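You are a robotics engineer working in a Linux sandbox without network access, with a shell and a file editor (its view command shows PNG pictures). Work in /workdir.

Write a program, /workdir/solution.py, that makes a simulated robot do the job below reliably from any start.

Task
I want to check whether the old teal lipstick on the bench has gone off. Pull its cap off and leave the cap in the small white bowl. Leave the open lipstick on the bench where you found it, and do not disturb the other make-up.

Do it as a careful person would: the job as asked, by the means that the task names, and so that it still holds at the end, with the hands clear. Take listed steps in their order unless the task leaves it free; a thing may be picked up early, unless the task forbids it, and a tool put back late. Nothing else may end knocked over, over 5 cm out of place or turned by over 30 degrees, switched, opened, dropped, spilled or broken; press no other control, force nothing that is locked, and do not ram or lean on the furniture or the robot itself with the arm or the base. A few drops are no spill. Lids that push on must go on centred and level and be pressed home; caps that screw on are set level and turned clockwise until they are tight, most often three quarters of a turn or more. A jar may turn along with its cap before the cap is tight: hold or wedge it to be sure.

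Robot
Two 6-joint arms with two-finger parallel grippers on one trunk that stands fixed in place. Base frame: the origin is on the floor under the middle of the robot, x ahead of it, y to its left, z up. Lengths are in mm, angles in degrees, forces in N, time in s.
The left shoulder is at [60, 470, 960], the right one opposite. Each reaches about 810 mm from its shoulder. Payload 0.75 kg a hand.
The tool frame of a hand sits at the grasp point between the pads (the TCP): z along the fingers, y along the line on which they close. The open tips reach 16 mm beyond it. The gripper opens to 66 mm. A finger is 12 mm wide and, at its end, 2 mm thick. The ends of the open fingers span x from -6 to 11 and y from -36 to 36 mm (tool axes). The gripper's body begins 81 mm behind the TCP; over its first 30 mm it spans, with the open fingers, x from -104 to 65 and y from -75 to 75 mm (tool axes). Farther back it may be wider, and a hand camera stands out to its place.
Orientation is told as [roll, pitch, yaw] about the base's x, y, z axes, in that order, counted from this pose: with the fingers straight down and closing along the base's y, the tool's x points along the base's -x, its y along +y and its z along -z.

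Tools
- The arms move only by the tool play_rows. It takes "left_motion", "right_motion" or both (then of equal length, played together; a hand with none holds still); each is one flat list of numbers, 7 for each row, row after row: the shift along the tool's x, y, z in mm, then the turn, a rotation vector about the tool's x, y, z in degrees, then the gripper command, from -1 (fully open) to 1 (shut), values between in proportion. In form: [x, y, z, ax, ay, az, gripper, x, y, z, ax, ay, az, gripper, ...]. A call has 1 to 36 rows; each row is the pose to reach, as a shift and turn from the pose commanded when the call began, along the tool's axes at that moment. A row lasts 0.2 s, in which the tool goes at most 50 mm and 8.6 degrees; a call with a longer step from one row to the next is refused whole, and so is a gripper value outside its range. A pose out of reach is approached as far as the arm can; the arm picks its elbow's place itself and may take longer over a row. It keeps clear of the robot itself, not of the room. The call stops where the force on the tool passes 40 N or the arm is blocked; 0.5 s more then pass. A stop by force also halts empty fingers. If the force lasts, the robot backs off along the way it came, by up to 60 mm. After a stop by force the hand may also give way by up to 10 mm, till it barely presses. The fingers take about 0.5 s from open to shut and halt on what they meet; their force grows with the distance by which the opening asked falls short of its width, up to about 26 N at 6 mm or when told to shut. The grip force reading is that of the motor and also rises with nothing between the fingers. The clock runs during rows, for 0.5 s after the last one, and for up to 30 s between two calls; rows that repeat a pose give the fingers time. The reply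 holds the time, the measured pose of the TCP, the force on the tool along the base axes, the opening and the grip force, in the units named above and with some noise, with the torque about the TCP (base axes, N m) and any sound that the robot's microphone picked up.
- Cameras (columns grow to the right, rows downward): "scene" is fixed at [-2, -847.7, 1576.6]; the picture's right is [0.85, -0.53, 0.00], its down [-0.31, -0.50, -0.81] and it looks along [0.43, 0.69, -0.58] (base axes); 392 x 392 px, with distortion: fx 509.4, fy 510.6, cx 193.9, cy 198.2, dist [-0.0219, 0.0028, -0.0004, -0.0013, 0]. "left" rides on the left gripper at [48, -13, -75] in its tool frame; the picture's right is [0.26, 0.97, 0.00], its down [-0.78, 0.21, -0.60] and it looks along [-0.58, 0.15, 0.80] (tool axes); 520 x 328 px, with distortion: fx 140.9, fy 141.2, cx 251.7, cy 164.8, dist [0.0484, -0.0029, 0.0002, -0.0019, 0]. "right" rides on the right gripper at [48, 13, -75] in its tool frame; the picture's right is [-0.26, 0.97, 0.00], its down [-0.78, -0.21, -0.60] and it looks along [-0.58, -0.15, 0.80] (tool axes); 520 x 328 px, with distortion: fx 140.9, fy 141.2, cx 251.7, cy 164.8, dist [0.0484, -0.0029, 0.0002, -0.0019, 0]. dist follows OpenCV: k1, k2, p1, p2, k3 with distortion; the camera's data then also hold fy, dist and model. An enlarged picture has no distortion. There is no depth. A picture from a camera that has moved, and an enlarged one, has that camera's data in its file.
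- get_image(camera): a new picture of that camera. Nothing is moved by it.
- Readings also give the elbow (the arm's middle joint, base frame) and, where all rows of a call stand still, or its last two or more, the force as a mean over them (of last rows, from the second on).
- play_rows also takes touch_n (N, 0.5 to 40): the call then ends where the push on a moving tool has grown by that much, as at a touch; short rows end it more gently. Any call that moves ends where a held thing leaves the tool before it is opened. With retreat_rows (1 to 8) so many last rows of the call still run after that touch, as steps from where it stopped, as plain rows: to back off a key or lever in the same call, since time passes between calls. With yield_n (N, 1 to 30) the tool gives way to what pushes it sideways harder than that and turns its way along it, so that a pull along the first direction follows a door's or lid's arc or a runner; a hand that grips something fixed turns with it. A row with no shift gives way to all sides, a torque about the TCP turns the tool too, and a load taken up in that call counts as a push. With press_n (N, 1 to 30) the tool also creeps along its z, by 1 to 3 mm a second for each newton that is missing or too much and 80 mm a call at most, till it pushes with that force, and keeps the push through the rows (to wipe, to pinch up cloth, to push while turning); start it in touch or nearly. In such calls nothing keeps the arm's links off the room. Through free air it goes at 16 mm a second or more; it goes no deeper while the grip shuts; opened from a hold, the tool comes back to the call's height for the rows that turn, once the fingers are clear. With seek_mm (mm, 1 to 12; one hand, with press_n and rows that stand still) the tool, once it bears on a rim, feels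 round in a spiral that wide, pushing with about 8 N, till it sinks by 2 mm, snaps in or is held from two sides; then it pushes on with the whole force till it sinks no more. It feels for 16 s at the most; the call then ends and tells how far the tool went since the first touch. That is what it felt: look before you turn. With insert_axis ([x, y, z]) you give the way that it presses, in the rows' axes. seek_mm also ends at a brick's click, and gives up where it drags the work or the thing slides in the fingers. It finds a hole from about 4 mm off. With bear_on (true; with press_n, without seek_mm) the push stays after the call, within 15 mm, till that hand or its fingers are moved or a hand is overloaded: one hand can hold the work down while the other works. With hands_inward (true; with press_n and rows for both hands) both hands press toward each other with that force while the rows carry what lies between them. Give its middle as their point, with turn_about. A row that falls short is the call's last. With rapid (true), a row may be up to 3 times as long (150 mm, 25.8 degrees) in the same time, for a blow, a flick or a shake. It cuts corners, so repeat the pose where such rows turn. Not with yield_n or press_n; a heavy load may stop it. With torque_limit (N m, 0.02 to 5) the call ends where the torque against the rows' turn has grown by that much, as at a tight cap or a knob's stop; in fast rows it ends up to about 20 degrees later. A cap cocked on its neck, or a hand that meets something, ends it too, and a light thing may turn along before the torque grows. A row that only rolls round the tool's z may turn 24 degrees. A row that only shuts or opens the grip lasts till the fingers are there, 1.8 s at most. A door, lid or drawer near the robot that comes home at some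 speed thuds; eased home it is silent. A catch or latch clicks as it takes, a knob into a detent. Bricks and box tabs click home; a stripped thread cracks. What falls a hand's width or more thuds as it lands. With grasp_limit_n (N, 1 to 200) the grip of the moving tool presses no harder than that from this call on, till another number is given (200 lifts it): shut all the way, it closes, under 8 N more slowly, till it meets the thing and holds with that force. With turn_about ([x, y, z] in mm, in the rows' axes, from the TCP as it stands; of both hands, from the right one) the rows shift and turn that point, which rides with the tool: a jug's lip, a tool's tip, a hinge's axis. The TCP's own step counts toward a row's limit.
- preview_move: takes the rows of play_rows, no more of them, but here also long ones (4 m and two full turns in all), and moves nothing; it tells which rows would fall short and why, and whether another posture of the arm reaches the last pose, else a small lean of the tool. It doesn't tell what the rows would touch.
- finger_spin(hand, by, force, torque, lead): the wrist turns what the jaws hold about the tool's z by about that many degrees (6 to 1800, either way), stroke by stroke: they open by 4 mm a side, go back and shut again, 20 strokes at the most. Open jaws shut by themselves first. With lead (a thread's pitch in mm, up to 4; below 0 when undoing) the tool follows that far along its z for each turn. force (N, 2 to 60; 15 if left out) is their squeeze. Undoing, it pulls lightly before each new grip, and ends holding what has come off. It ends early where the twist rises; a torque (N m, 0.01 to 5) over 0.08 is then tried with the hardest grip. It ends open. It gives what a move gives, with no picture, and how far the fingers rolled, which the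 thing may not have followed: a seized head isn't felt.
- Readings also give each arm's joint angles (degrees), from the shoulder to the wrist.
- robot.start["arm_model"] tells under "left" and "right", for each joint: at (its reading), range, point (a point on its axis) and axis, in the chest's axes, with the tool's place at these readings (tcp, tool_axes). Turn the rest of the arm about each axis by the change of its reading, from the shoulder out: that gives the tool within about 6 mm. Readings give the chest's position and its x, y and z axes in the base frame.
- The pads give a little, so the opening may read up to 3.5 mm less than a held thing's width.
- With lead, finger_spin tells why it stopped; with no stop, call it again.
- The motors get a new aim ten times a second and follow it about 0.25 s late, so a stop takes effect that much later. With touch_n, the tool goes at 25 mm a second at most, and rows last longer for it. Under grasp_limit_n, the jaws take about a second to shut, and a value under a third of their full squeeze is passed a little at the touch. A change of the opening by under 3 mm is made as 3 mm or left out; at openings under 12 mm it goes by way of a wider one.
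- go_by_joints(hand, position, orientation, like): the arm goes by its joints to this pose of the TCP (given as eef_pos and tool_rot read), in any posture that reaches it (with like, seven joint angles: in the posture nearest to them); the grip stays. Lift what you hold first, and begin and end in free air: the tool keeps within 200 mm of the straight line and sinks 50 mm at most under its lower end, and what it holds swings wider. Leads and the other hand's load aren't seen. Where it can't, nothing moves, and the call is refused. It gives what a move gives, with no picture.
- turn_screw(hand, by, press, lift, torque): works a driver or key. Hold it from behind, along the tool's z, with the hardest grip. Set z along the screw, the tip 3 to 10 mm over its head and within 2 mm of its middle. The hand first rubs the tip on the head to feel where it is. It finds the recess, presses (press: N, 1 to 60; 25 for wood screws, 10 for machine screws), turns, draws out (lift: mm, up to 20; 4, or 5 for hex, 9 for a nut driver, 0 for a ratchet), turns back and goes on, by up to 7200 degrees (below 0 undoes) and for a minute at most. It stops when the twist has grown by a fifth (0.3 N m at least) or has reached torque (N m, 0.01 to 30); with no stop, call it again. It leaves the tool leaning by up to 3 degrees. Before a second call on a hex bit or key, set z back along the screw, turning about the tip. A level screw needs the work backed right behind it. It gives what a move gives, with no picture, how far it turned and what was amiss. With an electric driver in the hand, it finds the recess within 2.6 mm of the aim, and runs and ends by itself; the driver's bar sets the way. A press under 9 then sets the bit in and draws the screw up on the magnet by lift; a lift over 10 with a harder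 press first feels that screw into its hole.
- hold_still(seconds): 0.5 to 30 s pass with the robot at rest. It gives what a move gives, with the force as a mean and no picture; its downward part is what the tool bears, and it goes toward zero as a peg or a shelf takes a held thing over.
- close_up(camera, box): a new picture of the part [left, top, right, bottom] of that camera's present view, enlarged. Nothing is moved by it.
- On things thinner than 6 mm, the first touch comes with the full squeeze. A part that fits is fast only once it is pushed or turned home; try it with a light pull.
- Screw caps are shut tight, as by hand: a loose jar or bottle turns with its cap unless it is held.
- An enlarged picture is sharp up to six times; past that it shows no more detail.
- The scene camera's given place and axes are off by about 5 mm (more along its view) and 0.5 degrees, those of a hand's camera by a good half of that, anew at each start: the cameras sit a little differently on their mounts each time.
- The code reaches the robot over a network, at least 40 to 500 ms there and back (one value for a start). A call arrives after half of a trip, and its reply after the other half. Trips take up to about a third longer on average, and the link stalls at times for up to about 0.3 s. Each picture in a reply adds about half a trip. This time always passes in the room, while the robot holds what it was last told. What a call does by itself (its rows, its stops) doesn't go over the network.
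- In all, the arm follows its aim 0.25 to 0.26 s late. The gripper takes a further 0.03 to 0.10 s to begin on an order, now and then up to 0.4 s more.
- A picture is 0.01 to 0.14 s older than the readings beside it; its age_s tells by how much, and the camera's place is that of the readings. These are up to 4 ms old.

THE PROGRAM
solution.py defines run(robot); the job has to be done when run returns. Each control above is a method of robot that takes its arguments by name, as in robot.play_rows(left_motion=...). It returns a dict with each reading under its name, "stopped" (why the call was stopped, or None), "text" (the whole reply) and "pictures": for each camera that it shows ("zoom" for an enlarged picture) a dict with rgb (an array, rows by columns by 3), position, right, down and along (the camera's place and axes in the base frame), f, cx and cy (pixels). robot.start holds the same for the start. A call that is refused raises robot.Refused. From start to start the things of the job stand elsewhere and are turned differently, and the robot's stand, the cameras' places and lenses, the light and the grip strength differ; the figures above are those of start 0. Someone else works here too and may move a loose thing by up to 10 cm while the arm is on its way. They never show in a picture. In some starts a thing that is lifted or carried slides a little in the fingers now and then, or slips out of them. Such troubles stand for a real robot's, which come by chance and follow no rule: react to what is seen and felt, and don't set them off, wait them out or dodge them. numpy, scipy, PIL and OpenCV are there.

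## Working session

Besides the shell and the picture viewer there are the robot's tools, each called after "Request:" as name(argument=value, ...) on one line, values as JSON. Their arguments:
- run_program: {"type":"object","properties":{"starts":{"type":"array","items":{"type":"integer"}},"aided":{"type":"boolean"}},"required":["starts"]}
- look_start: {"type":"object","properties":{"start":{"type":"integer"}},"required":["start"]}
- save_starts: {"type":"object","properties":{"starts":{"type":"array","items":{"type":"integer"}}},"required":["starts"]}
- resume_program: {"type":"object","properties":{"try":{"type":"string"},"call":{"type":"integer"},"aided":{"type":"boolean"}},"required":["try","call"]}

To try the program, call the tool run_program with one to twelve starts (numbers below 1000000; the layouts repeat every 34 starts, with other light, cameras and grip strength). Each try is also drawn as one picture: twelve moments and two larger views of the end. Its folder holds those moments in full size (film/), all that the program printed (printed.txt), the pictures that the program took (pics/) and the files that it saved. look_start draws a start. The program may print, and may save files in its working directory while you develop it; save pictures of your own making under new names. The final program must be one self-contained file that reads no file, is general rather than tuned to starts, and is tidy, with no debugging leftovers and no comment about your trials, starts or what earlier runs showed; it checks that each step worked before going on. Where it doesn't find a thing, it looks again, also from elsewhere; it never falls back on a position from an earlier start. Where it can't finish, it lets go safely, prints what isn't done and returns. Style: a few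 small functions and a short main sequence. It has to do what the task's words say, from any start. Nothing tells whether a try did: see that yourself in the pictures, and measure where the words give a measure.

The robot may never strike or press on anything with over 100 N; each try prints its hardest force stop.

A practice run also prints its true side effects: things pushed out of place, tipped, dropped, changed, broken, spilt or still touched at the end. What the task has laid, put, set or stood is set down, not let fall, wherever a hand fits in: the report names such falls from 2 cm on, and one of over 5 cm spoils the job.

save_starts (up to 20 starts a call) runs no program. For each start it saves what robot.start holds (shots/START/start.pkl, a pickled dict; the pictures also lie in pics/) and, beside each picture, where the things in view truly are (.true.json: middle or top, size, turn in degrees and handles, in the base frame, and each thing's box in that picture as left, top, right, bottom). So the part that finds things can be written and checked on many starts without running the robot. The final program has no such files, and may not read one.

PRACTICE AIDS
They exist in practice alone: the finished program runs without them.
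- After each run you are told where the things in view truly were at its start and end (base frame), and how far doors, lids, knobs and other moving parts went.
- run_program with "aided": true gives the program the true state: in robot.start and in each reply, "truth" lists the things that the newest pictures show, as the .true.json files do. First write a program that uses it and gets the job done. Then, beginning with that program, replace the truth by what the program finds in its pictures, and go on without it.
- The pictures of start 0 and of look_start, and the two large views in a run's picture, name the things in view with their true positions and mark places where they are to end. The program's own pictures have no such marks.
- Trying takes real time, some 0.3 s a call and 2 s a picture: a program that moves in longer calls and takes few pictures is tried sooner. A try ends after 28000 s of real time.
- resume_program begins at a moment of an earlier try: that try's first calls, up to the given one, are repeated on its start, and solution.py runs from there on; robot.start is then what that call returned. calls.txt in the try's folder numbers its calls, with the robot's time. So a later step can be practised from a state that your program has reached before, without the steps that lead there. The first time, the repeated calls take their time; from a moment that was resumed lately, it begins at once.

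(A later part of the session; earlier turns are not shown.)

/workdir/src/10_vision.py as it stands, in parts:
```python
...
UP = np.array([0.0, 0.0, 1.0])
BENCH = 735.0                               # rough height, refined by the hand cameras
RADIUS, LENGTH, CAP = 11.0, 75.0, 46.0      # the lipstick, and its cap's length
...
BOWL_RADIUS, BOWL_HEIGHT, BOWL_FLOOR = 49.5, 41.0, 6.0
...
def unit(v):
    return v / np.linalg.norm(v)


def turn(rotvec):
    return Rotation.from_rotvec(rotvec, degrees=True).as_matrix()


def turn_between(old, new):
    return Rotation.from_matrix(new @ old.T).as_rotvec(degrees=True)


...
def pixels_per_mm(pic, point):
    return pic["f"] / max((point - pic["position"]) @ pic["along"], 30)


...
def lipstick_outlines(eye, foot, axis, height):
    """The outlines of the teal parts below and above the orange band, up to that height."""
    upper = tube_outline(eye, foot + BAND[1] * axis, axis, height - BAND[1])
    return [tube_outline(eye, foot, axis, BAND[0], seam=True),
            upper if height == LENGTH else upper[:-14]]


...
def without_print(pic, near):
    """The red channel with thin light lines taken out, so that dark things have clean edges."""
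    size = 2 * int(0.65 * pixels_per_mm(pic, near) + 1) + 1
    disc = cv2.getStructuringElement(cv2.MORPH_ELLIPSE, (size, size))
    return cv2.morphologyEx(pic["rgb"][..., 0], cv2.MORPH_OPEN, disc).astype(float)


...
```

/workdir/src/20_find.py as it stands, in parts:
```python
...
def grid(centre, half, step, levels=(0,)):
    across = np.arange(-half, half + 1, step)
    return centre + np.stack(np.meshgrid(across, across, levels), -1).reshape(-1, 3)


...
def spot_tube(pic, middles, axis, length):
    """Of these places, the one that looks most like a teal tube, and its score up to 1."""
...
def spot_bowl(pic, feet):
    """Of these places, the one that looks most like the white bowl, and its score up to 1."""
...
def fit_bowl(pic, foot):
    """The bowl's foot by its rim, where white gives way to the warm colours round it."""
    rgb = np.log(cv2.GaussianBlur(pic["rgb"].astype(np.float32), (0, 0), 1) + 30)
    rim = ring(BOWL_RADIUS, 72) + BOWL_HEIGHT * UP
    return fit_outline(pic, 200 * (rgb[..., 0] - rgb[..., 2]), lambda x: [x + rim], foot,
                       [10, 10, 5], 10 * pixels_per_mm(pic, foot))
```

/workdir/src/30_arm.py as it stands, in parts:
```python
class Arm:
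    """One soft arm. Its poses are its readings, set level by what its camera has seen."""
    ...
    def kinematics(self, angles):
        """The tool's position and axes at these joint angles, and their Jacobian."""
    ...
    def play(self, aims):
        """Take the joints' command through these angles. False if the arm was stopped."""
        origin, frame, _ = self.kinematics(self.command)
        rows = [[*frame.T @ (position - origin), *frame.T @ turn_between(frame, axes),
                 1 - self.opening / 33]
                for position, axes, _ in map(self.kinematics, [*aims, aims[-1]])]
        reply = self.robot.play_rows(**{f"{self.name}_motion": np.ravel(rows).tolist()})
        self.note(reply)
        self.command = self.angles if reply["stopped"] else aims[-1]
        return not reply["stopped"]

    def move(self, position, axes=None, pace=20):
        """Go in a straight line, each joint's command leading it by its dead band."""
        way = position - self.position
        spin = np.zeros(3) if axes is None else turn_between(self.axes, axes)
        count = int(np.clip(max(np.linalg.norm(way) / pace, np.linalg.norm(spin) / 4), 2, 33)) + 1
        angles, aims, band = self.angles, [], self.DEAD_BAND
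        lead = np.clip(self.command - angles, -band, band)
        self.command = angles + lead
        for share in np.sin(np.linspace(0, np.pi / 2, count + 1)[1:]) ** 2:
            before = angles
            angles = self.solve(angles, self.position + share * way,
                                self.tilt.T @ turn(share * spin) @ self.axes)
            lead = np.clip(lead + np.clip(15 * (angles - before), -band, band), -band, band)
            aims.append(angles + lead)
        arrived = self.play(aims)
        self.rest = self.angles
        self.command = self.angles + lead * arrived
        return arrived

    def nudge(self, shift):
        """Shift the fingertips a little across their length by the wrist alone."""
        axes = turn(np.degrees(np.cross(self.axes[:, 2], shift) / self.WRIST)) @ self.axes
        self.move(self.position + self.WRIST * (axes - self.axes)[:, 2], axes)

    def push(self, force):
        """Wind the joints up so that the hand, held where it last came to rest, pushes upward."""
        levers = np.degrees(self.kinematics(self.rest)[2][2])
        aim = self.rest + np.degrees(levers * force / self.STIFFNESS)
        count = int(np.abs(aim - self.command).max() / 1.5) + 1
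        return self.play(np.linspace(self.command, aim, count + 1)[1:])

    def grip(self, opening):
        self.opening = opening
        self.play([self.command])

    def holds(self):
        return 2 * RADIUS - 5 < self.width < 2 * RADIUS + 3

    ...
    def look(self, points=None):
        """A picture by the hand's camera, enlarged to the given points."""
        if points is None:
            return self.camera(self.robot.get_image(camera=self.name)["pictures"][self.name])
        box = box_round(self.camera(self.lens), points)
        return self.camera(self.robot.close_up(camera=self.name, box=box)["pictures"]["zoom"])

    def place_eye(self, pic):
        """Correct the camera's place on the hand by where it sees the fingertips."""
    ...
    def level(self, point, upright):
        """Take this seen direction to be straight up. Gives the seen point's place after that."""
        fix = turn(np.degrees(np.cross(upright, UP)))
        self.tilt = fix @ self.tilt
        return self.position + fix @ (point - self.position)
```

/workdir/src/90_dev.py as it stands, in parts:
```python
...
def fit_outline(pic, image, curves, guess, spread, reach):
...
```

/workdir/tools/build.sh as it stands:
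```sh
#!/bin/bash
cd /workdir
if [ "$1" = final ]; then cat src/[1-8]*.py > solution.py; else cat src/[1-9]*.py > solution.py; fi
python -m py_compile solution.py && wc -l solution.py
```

View /workdir/view/a.png

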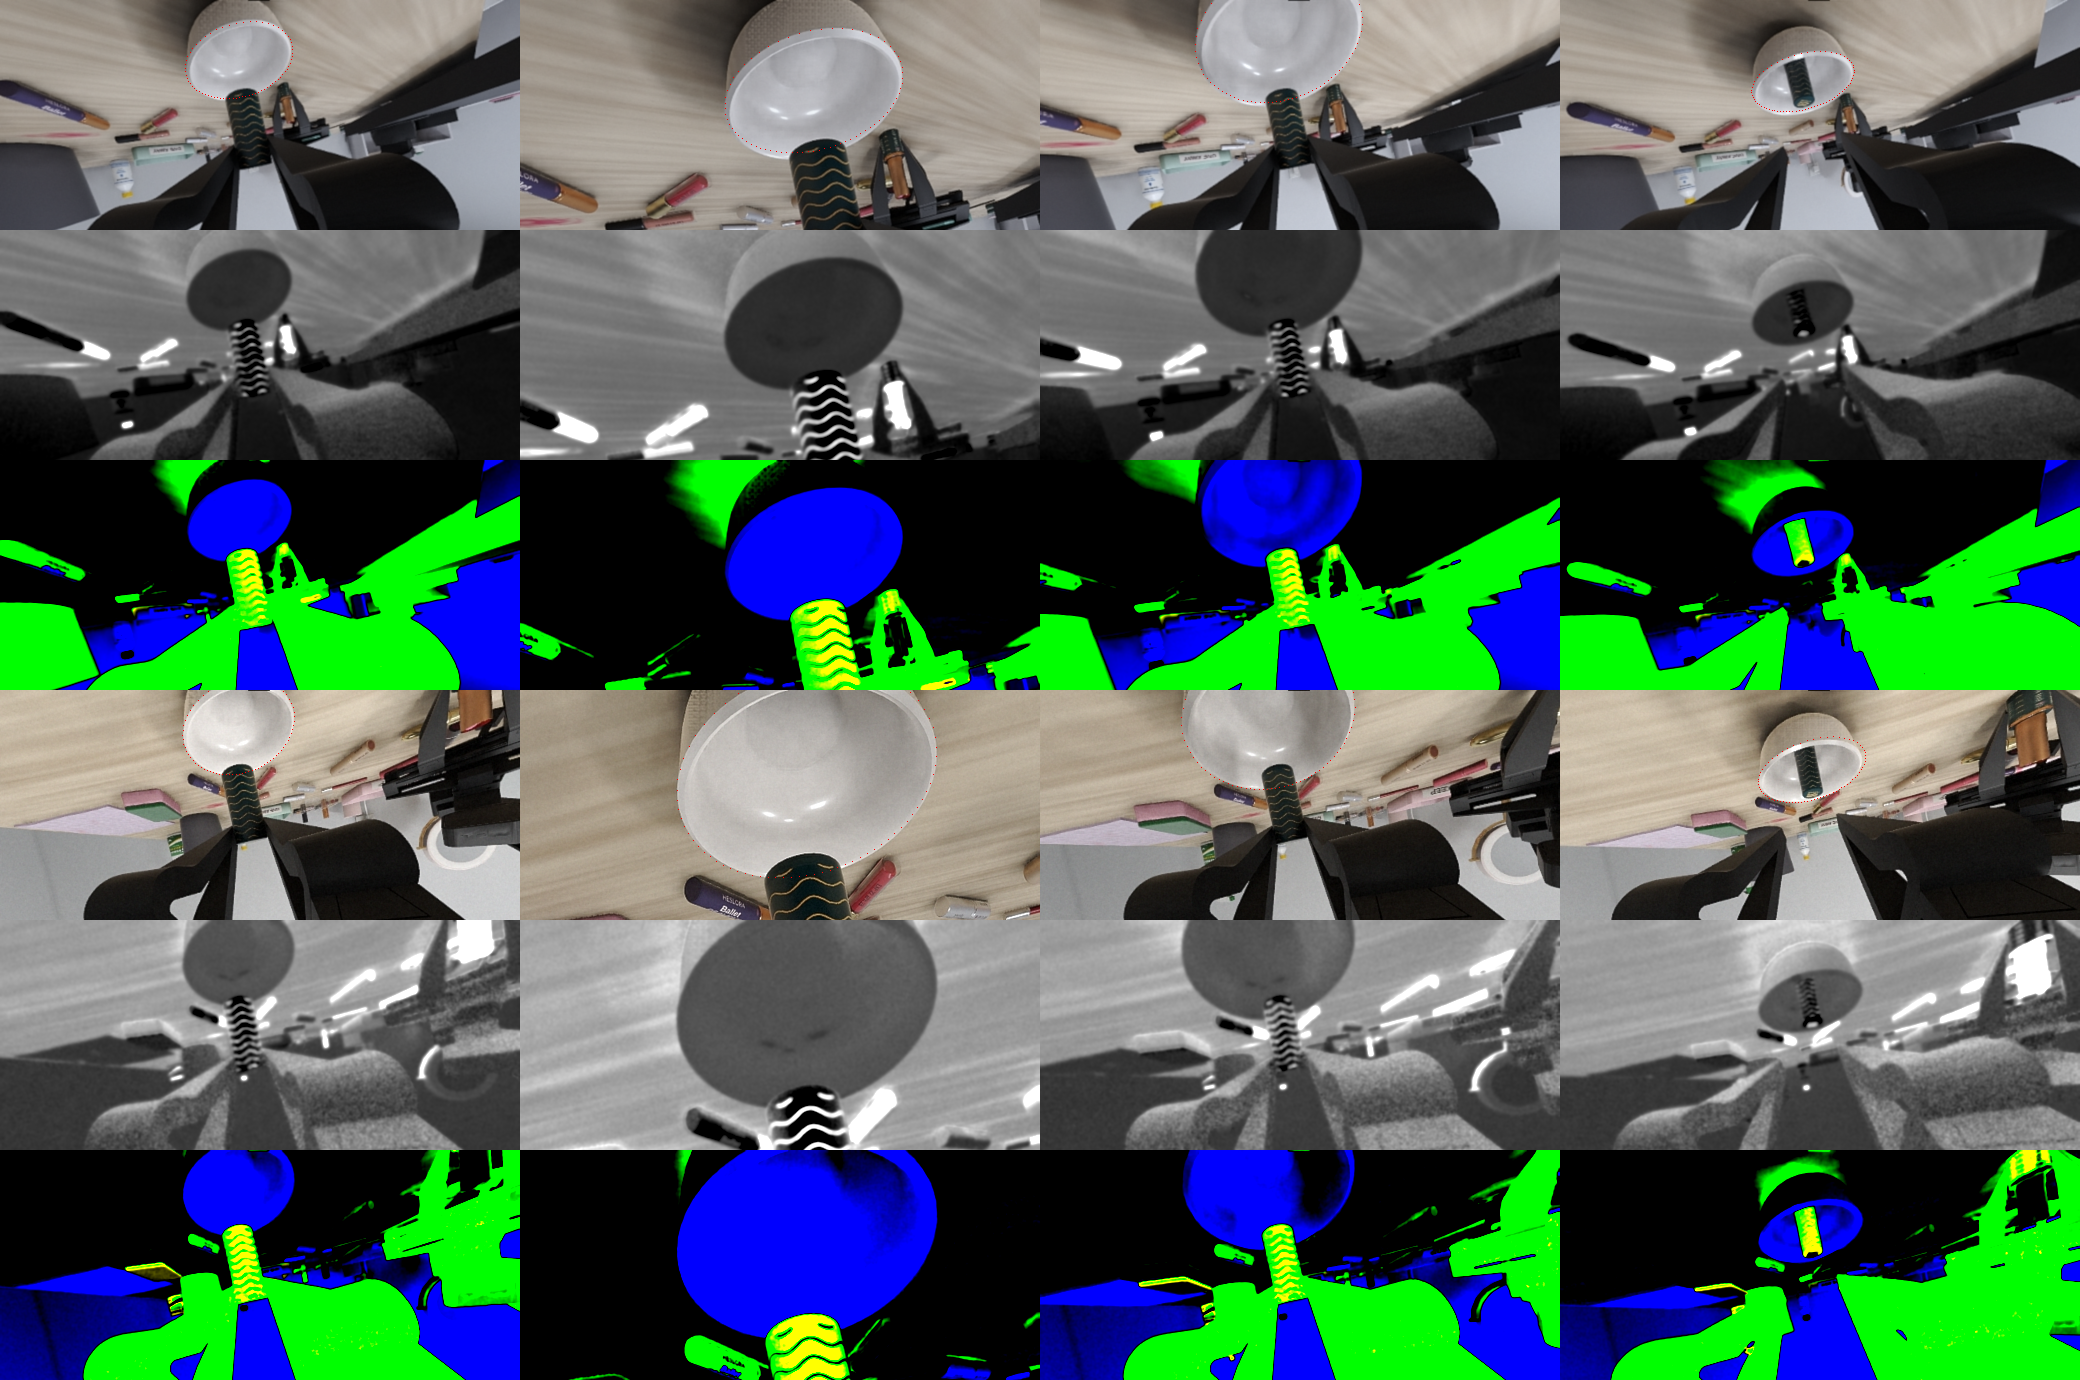

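```bash
cd /workdir; python - <<'E'
s=open('src/30_arm.py').read()
s=s.replace('''        origin, frame, _ = self.kinematics(self.command)
        rows = [[*frame.T @ (position - origin), *frame.T @ turn_between(frame, axes),
                 1 - self.opening / 33]
                for position, axes, _ in map(self.kinematics, [*aims, aims[-1]])]
''','''        origin, frame, _ = self.kinematics(self.command)
        lead_in = np.linspace(self.command, aims[0], int(np.abs(aims[0] - self.command).max() / 2) + 2)
        rows = [[*frame.T @ (position - origin), *frame.T @ turn_between(frame, axes),
                 1 - self.opening / 33]
                for position, axes, _ in map(self.kinematics, [*lead_in[1:-1], *aims, aims[-1]])]
''')
s=s.replace("        self.command = angles + lead\n        for share","        for share")
s=s.replace('''        aim = self.rest + np.degrees(levers * force / self.STIFFNESS)
        count = int(np.abs(aim - self.command).max() / 1.5) + 1
        return self.play(np.linspace(self.command, aim, count + 1)[1:])
''','''        return self.play([self.rest + np.degrees(levers * force / self.STIFFNESS)])
''')
open('src/30_arm.py','w').write(s)
E
cat > src/40_main.py <<'E'


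class Unfinished(Exception):
    """A step could not be done."""


HOLDS = {"left": (42, 6), "right": (35, 59)}    # slope of the fingers, height of their tips
TIP = np.array([8.5, 0.0, 16.0])                # the lower corner of the fingertips
SHARED = np.array([520.0, 0.0, BENCH])          # the middle of what both arms reach


def heading(axes):
    return unit(axes[:, 2] * [1, 1, 0])


def hold_pose(arm, foot, slope, height):
    """The pose with the fingertips so high over foot, from the arm's own side as reach allows."""
    shoulder = arm.chest + arm.model["point"][1]
    for azimuth in range(85, 20, -5):
        axes = turn(-arm.side * azimuth * UP) @ turn([0, slope - 90, 0]) * [-1, 1, -1]
        position = foot + height * UP - axes @ TIP
        if np.linalg.norm(position - arm.WRIST * axes[:, 2] - shoulder) < 582:
            break
    return position, axes


def stand_off(arm, foot, back=65):
    """Hover behind foot, high over everything on the bench."""
    position, axes = hold_pose(arm, foot, HOLDS[arm.name][0], 115)
    arm.move(position - back * heading(axes), axes)


def measure_lipstick(arm, foot, reach, height=LENGTH):
    """Measure the standing lipstick, within reach of foot, and level the arm by it."""
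    def axis(x):
        return turn(x[3] * ahead + x[4] * np.cross(UP, ahead)) @ UP

    ahead = heading(arm.axes)
    pic = arm.look(grid(foot, RADIUS + reach, 2 * (RADIUS + reach), (-reach, height + reach)))
    middle = foot + height / 2 * UP
    x, match = fit_outline(
        pic, without_print(pic, middle),
        lambda x: lipstick_outlines(pic["position"], x[:3], axis(x), height), np.r_[foot, 0, 0],
        [reach] * 3 + [3, 3 if reach > 8 else 0.3 if height == LENGTH else 0.05],
        reach * pixels_per_mm(pic, middle))
    return arm.level(x[:3], axis(x)) if match > 0.6 else None


def spot_lipstick(pic, near, half):
    middle, score = spot_tube(pic, grid(near + LENGTH / 2 * UP, half, 3), UP, LENGTH)
    print("    spot", middle, score)
    return middle - LENGTH / 2 * UP if score > 0.35 else None


def find_lipstick(robot, arms):
    """Hover with both hands by the lipstick. Gives its foot as each hand measures it."""
    guess = None
    for _ in range(5):
        if guess is None:
            guess = spot_lipstick(robot.get_image(camera="scene")["pictures"]["scene"], SHARED, 210)
        back = 150 if guess is None else 65
        guess = SHARED if guess is None else np.r_[guess[:2], BENCH]
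        shift = guess[1] - np.mean([arm.position[1] for arm in arms])
        for arm in arms[::1 if shift > 0 else -1]:
            stand_off(arm, guess, back)
        feet = []
        for arm in arms:
            foot = spot_lipstick(arm.place_eye(arm.look()), guess, 180)
            feet.append(None if foot is None else measure_lipstick(arm, foot, 10))
        found = [foot for foot in feet if foot is not None]
        if len(found) == 2 and back == 65 and np.linalg.norm((np.mean(found, 0) - guess)[:2]) < 35:
            return feet
        guess = np.mean(found, 0) if found else None
    raise Unfinished("the teal lipstick was not found standing on the bench")


def take(arm, foot):
    """Close in on the lipstick, looking after each step, and grip it. True if it is held."""
    for back in (30, 12, 0, None, None):
        position, axes = hold_pose(arm, foot, *HOLDS[arm.name])
        error = axes.T @ (position - arm.position)
        if back is not None or abs(error[2]) > 3.5:
            arm.move(position - (back or 0) * axes[:, 2], axes)
        elif abs(error[1]) > 1.2 or abs(error[0]) > 2:
            arm.nudge(position - arm.position)
        else:
            break
        foot = measure_lipstick(arm, foot, 8 if back == 30 else 4, LENGTH if arm.name == "right" else 45)
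        if foot is None:
            return False
    print("    final", axes.T @ (hold_pose(arm, foot, *HOLDS[arm.name])[0] - arm.position))
    arm.grip(0)
    arm.push(-2)
    return arm.holds()


def let_go(arm, opening=66):
    """Open the hand and take it straight up."""
    arm.grip(opening)
    arm.move(arm.position + 30 * UP, pace=10)
    arm.move(np.r_[arm.position[:2], max(arm.position[2], BENCH + 130)] - 60 * heading(arm.axes))


def pull_cap(left, right):
    """Pull ever harder while the left hand bears down, then draw the cap off the sleeve."""
    seated, axes, apart = right.position, right.axes, (right.position - left.position)[2]
    for force in np.arange(7, 38, 2.5):
        left.push(-max(force - 7, 3))
        if "pop" in left.text:
            break
        right.push(force)
        if "pop" in right.text or (right.position - left.position)[2] > apart + 8:
            break
    else:
        raise Unfinished("the cap did not come off")
    left.push(-3)
    for _ in range(3):
        if right.position[2] < seated[2] + 51:
            right.move(seated + 57 * UP, axes, pace=6)
    right.move(right.position - 35 * heading(axes))


def over_bowl(arm, bowl, height, back=0):
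    position, axes = hold_pose(arm, bowl, HOLDS["right"][0], HOLDS["right"][1] - LENGTH + CAP + height)
    arm.move(position - back * heading(axes), axes, pace=20 if height > BOWL_HEIGHT else 10)


def see_bowl(arm, near):
    pic = arm.look()
    foot, score = spot_bowl(pic, grid(near, 160, 4, (-6, 6)))
    print("    bowl", foot, score)
    if score < 0.4:
        return None
    foot, match = fit_bowl(pic, foot)
    return foot if match > 0.35 else None


def run(robot):
    arms = left, right = Arm(robot, "left"), Arm(robot, "right")
    for _ in range(3):
        left_foot, right_foot = find_lipstick(robot, arms)
        if take(right, right_foot) and take(left, left_foot):
            break
        let_go(right)
    pull_cap(left, right)
    views = [robot.start["pictures"]["scene"], robot.get_image(camera="scene")["pictures"]["scene"]]
    found = [spot_bowl(pic, grid(SHARED, 400, 4)) for pic in views]
    print("scene bowl", found)
    bowl, score = found[1] if found[1][1] > 0.8 else found[0]
    if score < 0.7:
        bowl = SHARED - [0, 220, 0]
    bowl = np.r_[bowl[:2], right_foot[2]]
    over_bowl(right, bowl, 80, 75)
    let_go(left, 50)
    left.look()
    for height, back in ((80, 75), (58, 15)):
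        if not right.holds():
            break
        if back < 70:
            over_bowl(right, bowl, height, back)
        seen = see_bowl(right, bowl)
        bowl = bowl if seen is None else seen
    if right.holds():
        over_bowl(right, bowl, 55)
    if right.holds():
        over_bowl(right, bowl, BOWL_FLOOR - 2)
    if not right.holds():
        print("SLIPPED")
        robot.get_image(camera="scene"); left.look(); right.look()
        return
    right.look()
    let_go(right, 32)
    right.look()
E
tools/build.sh
```

```text
591 solution.py
```

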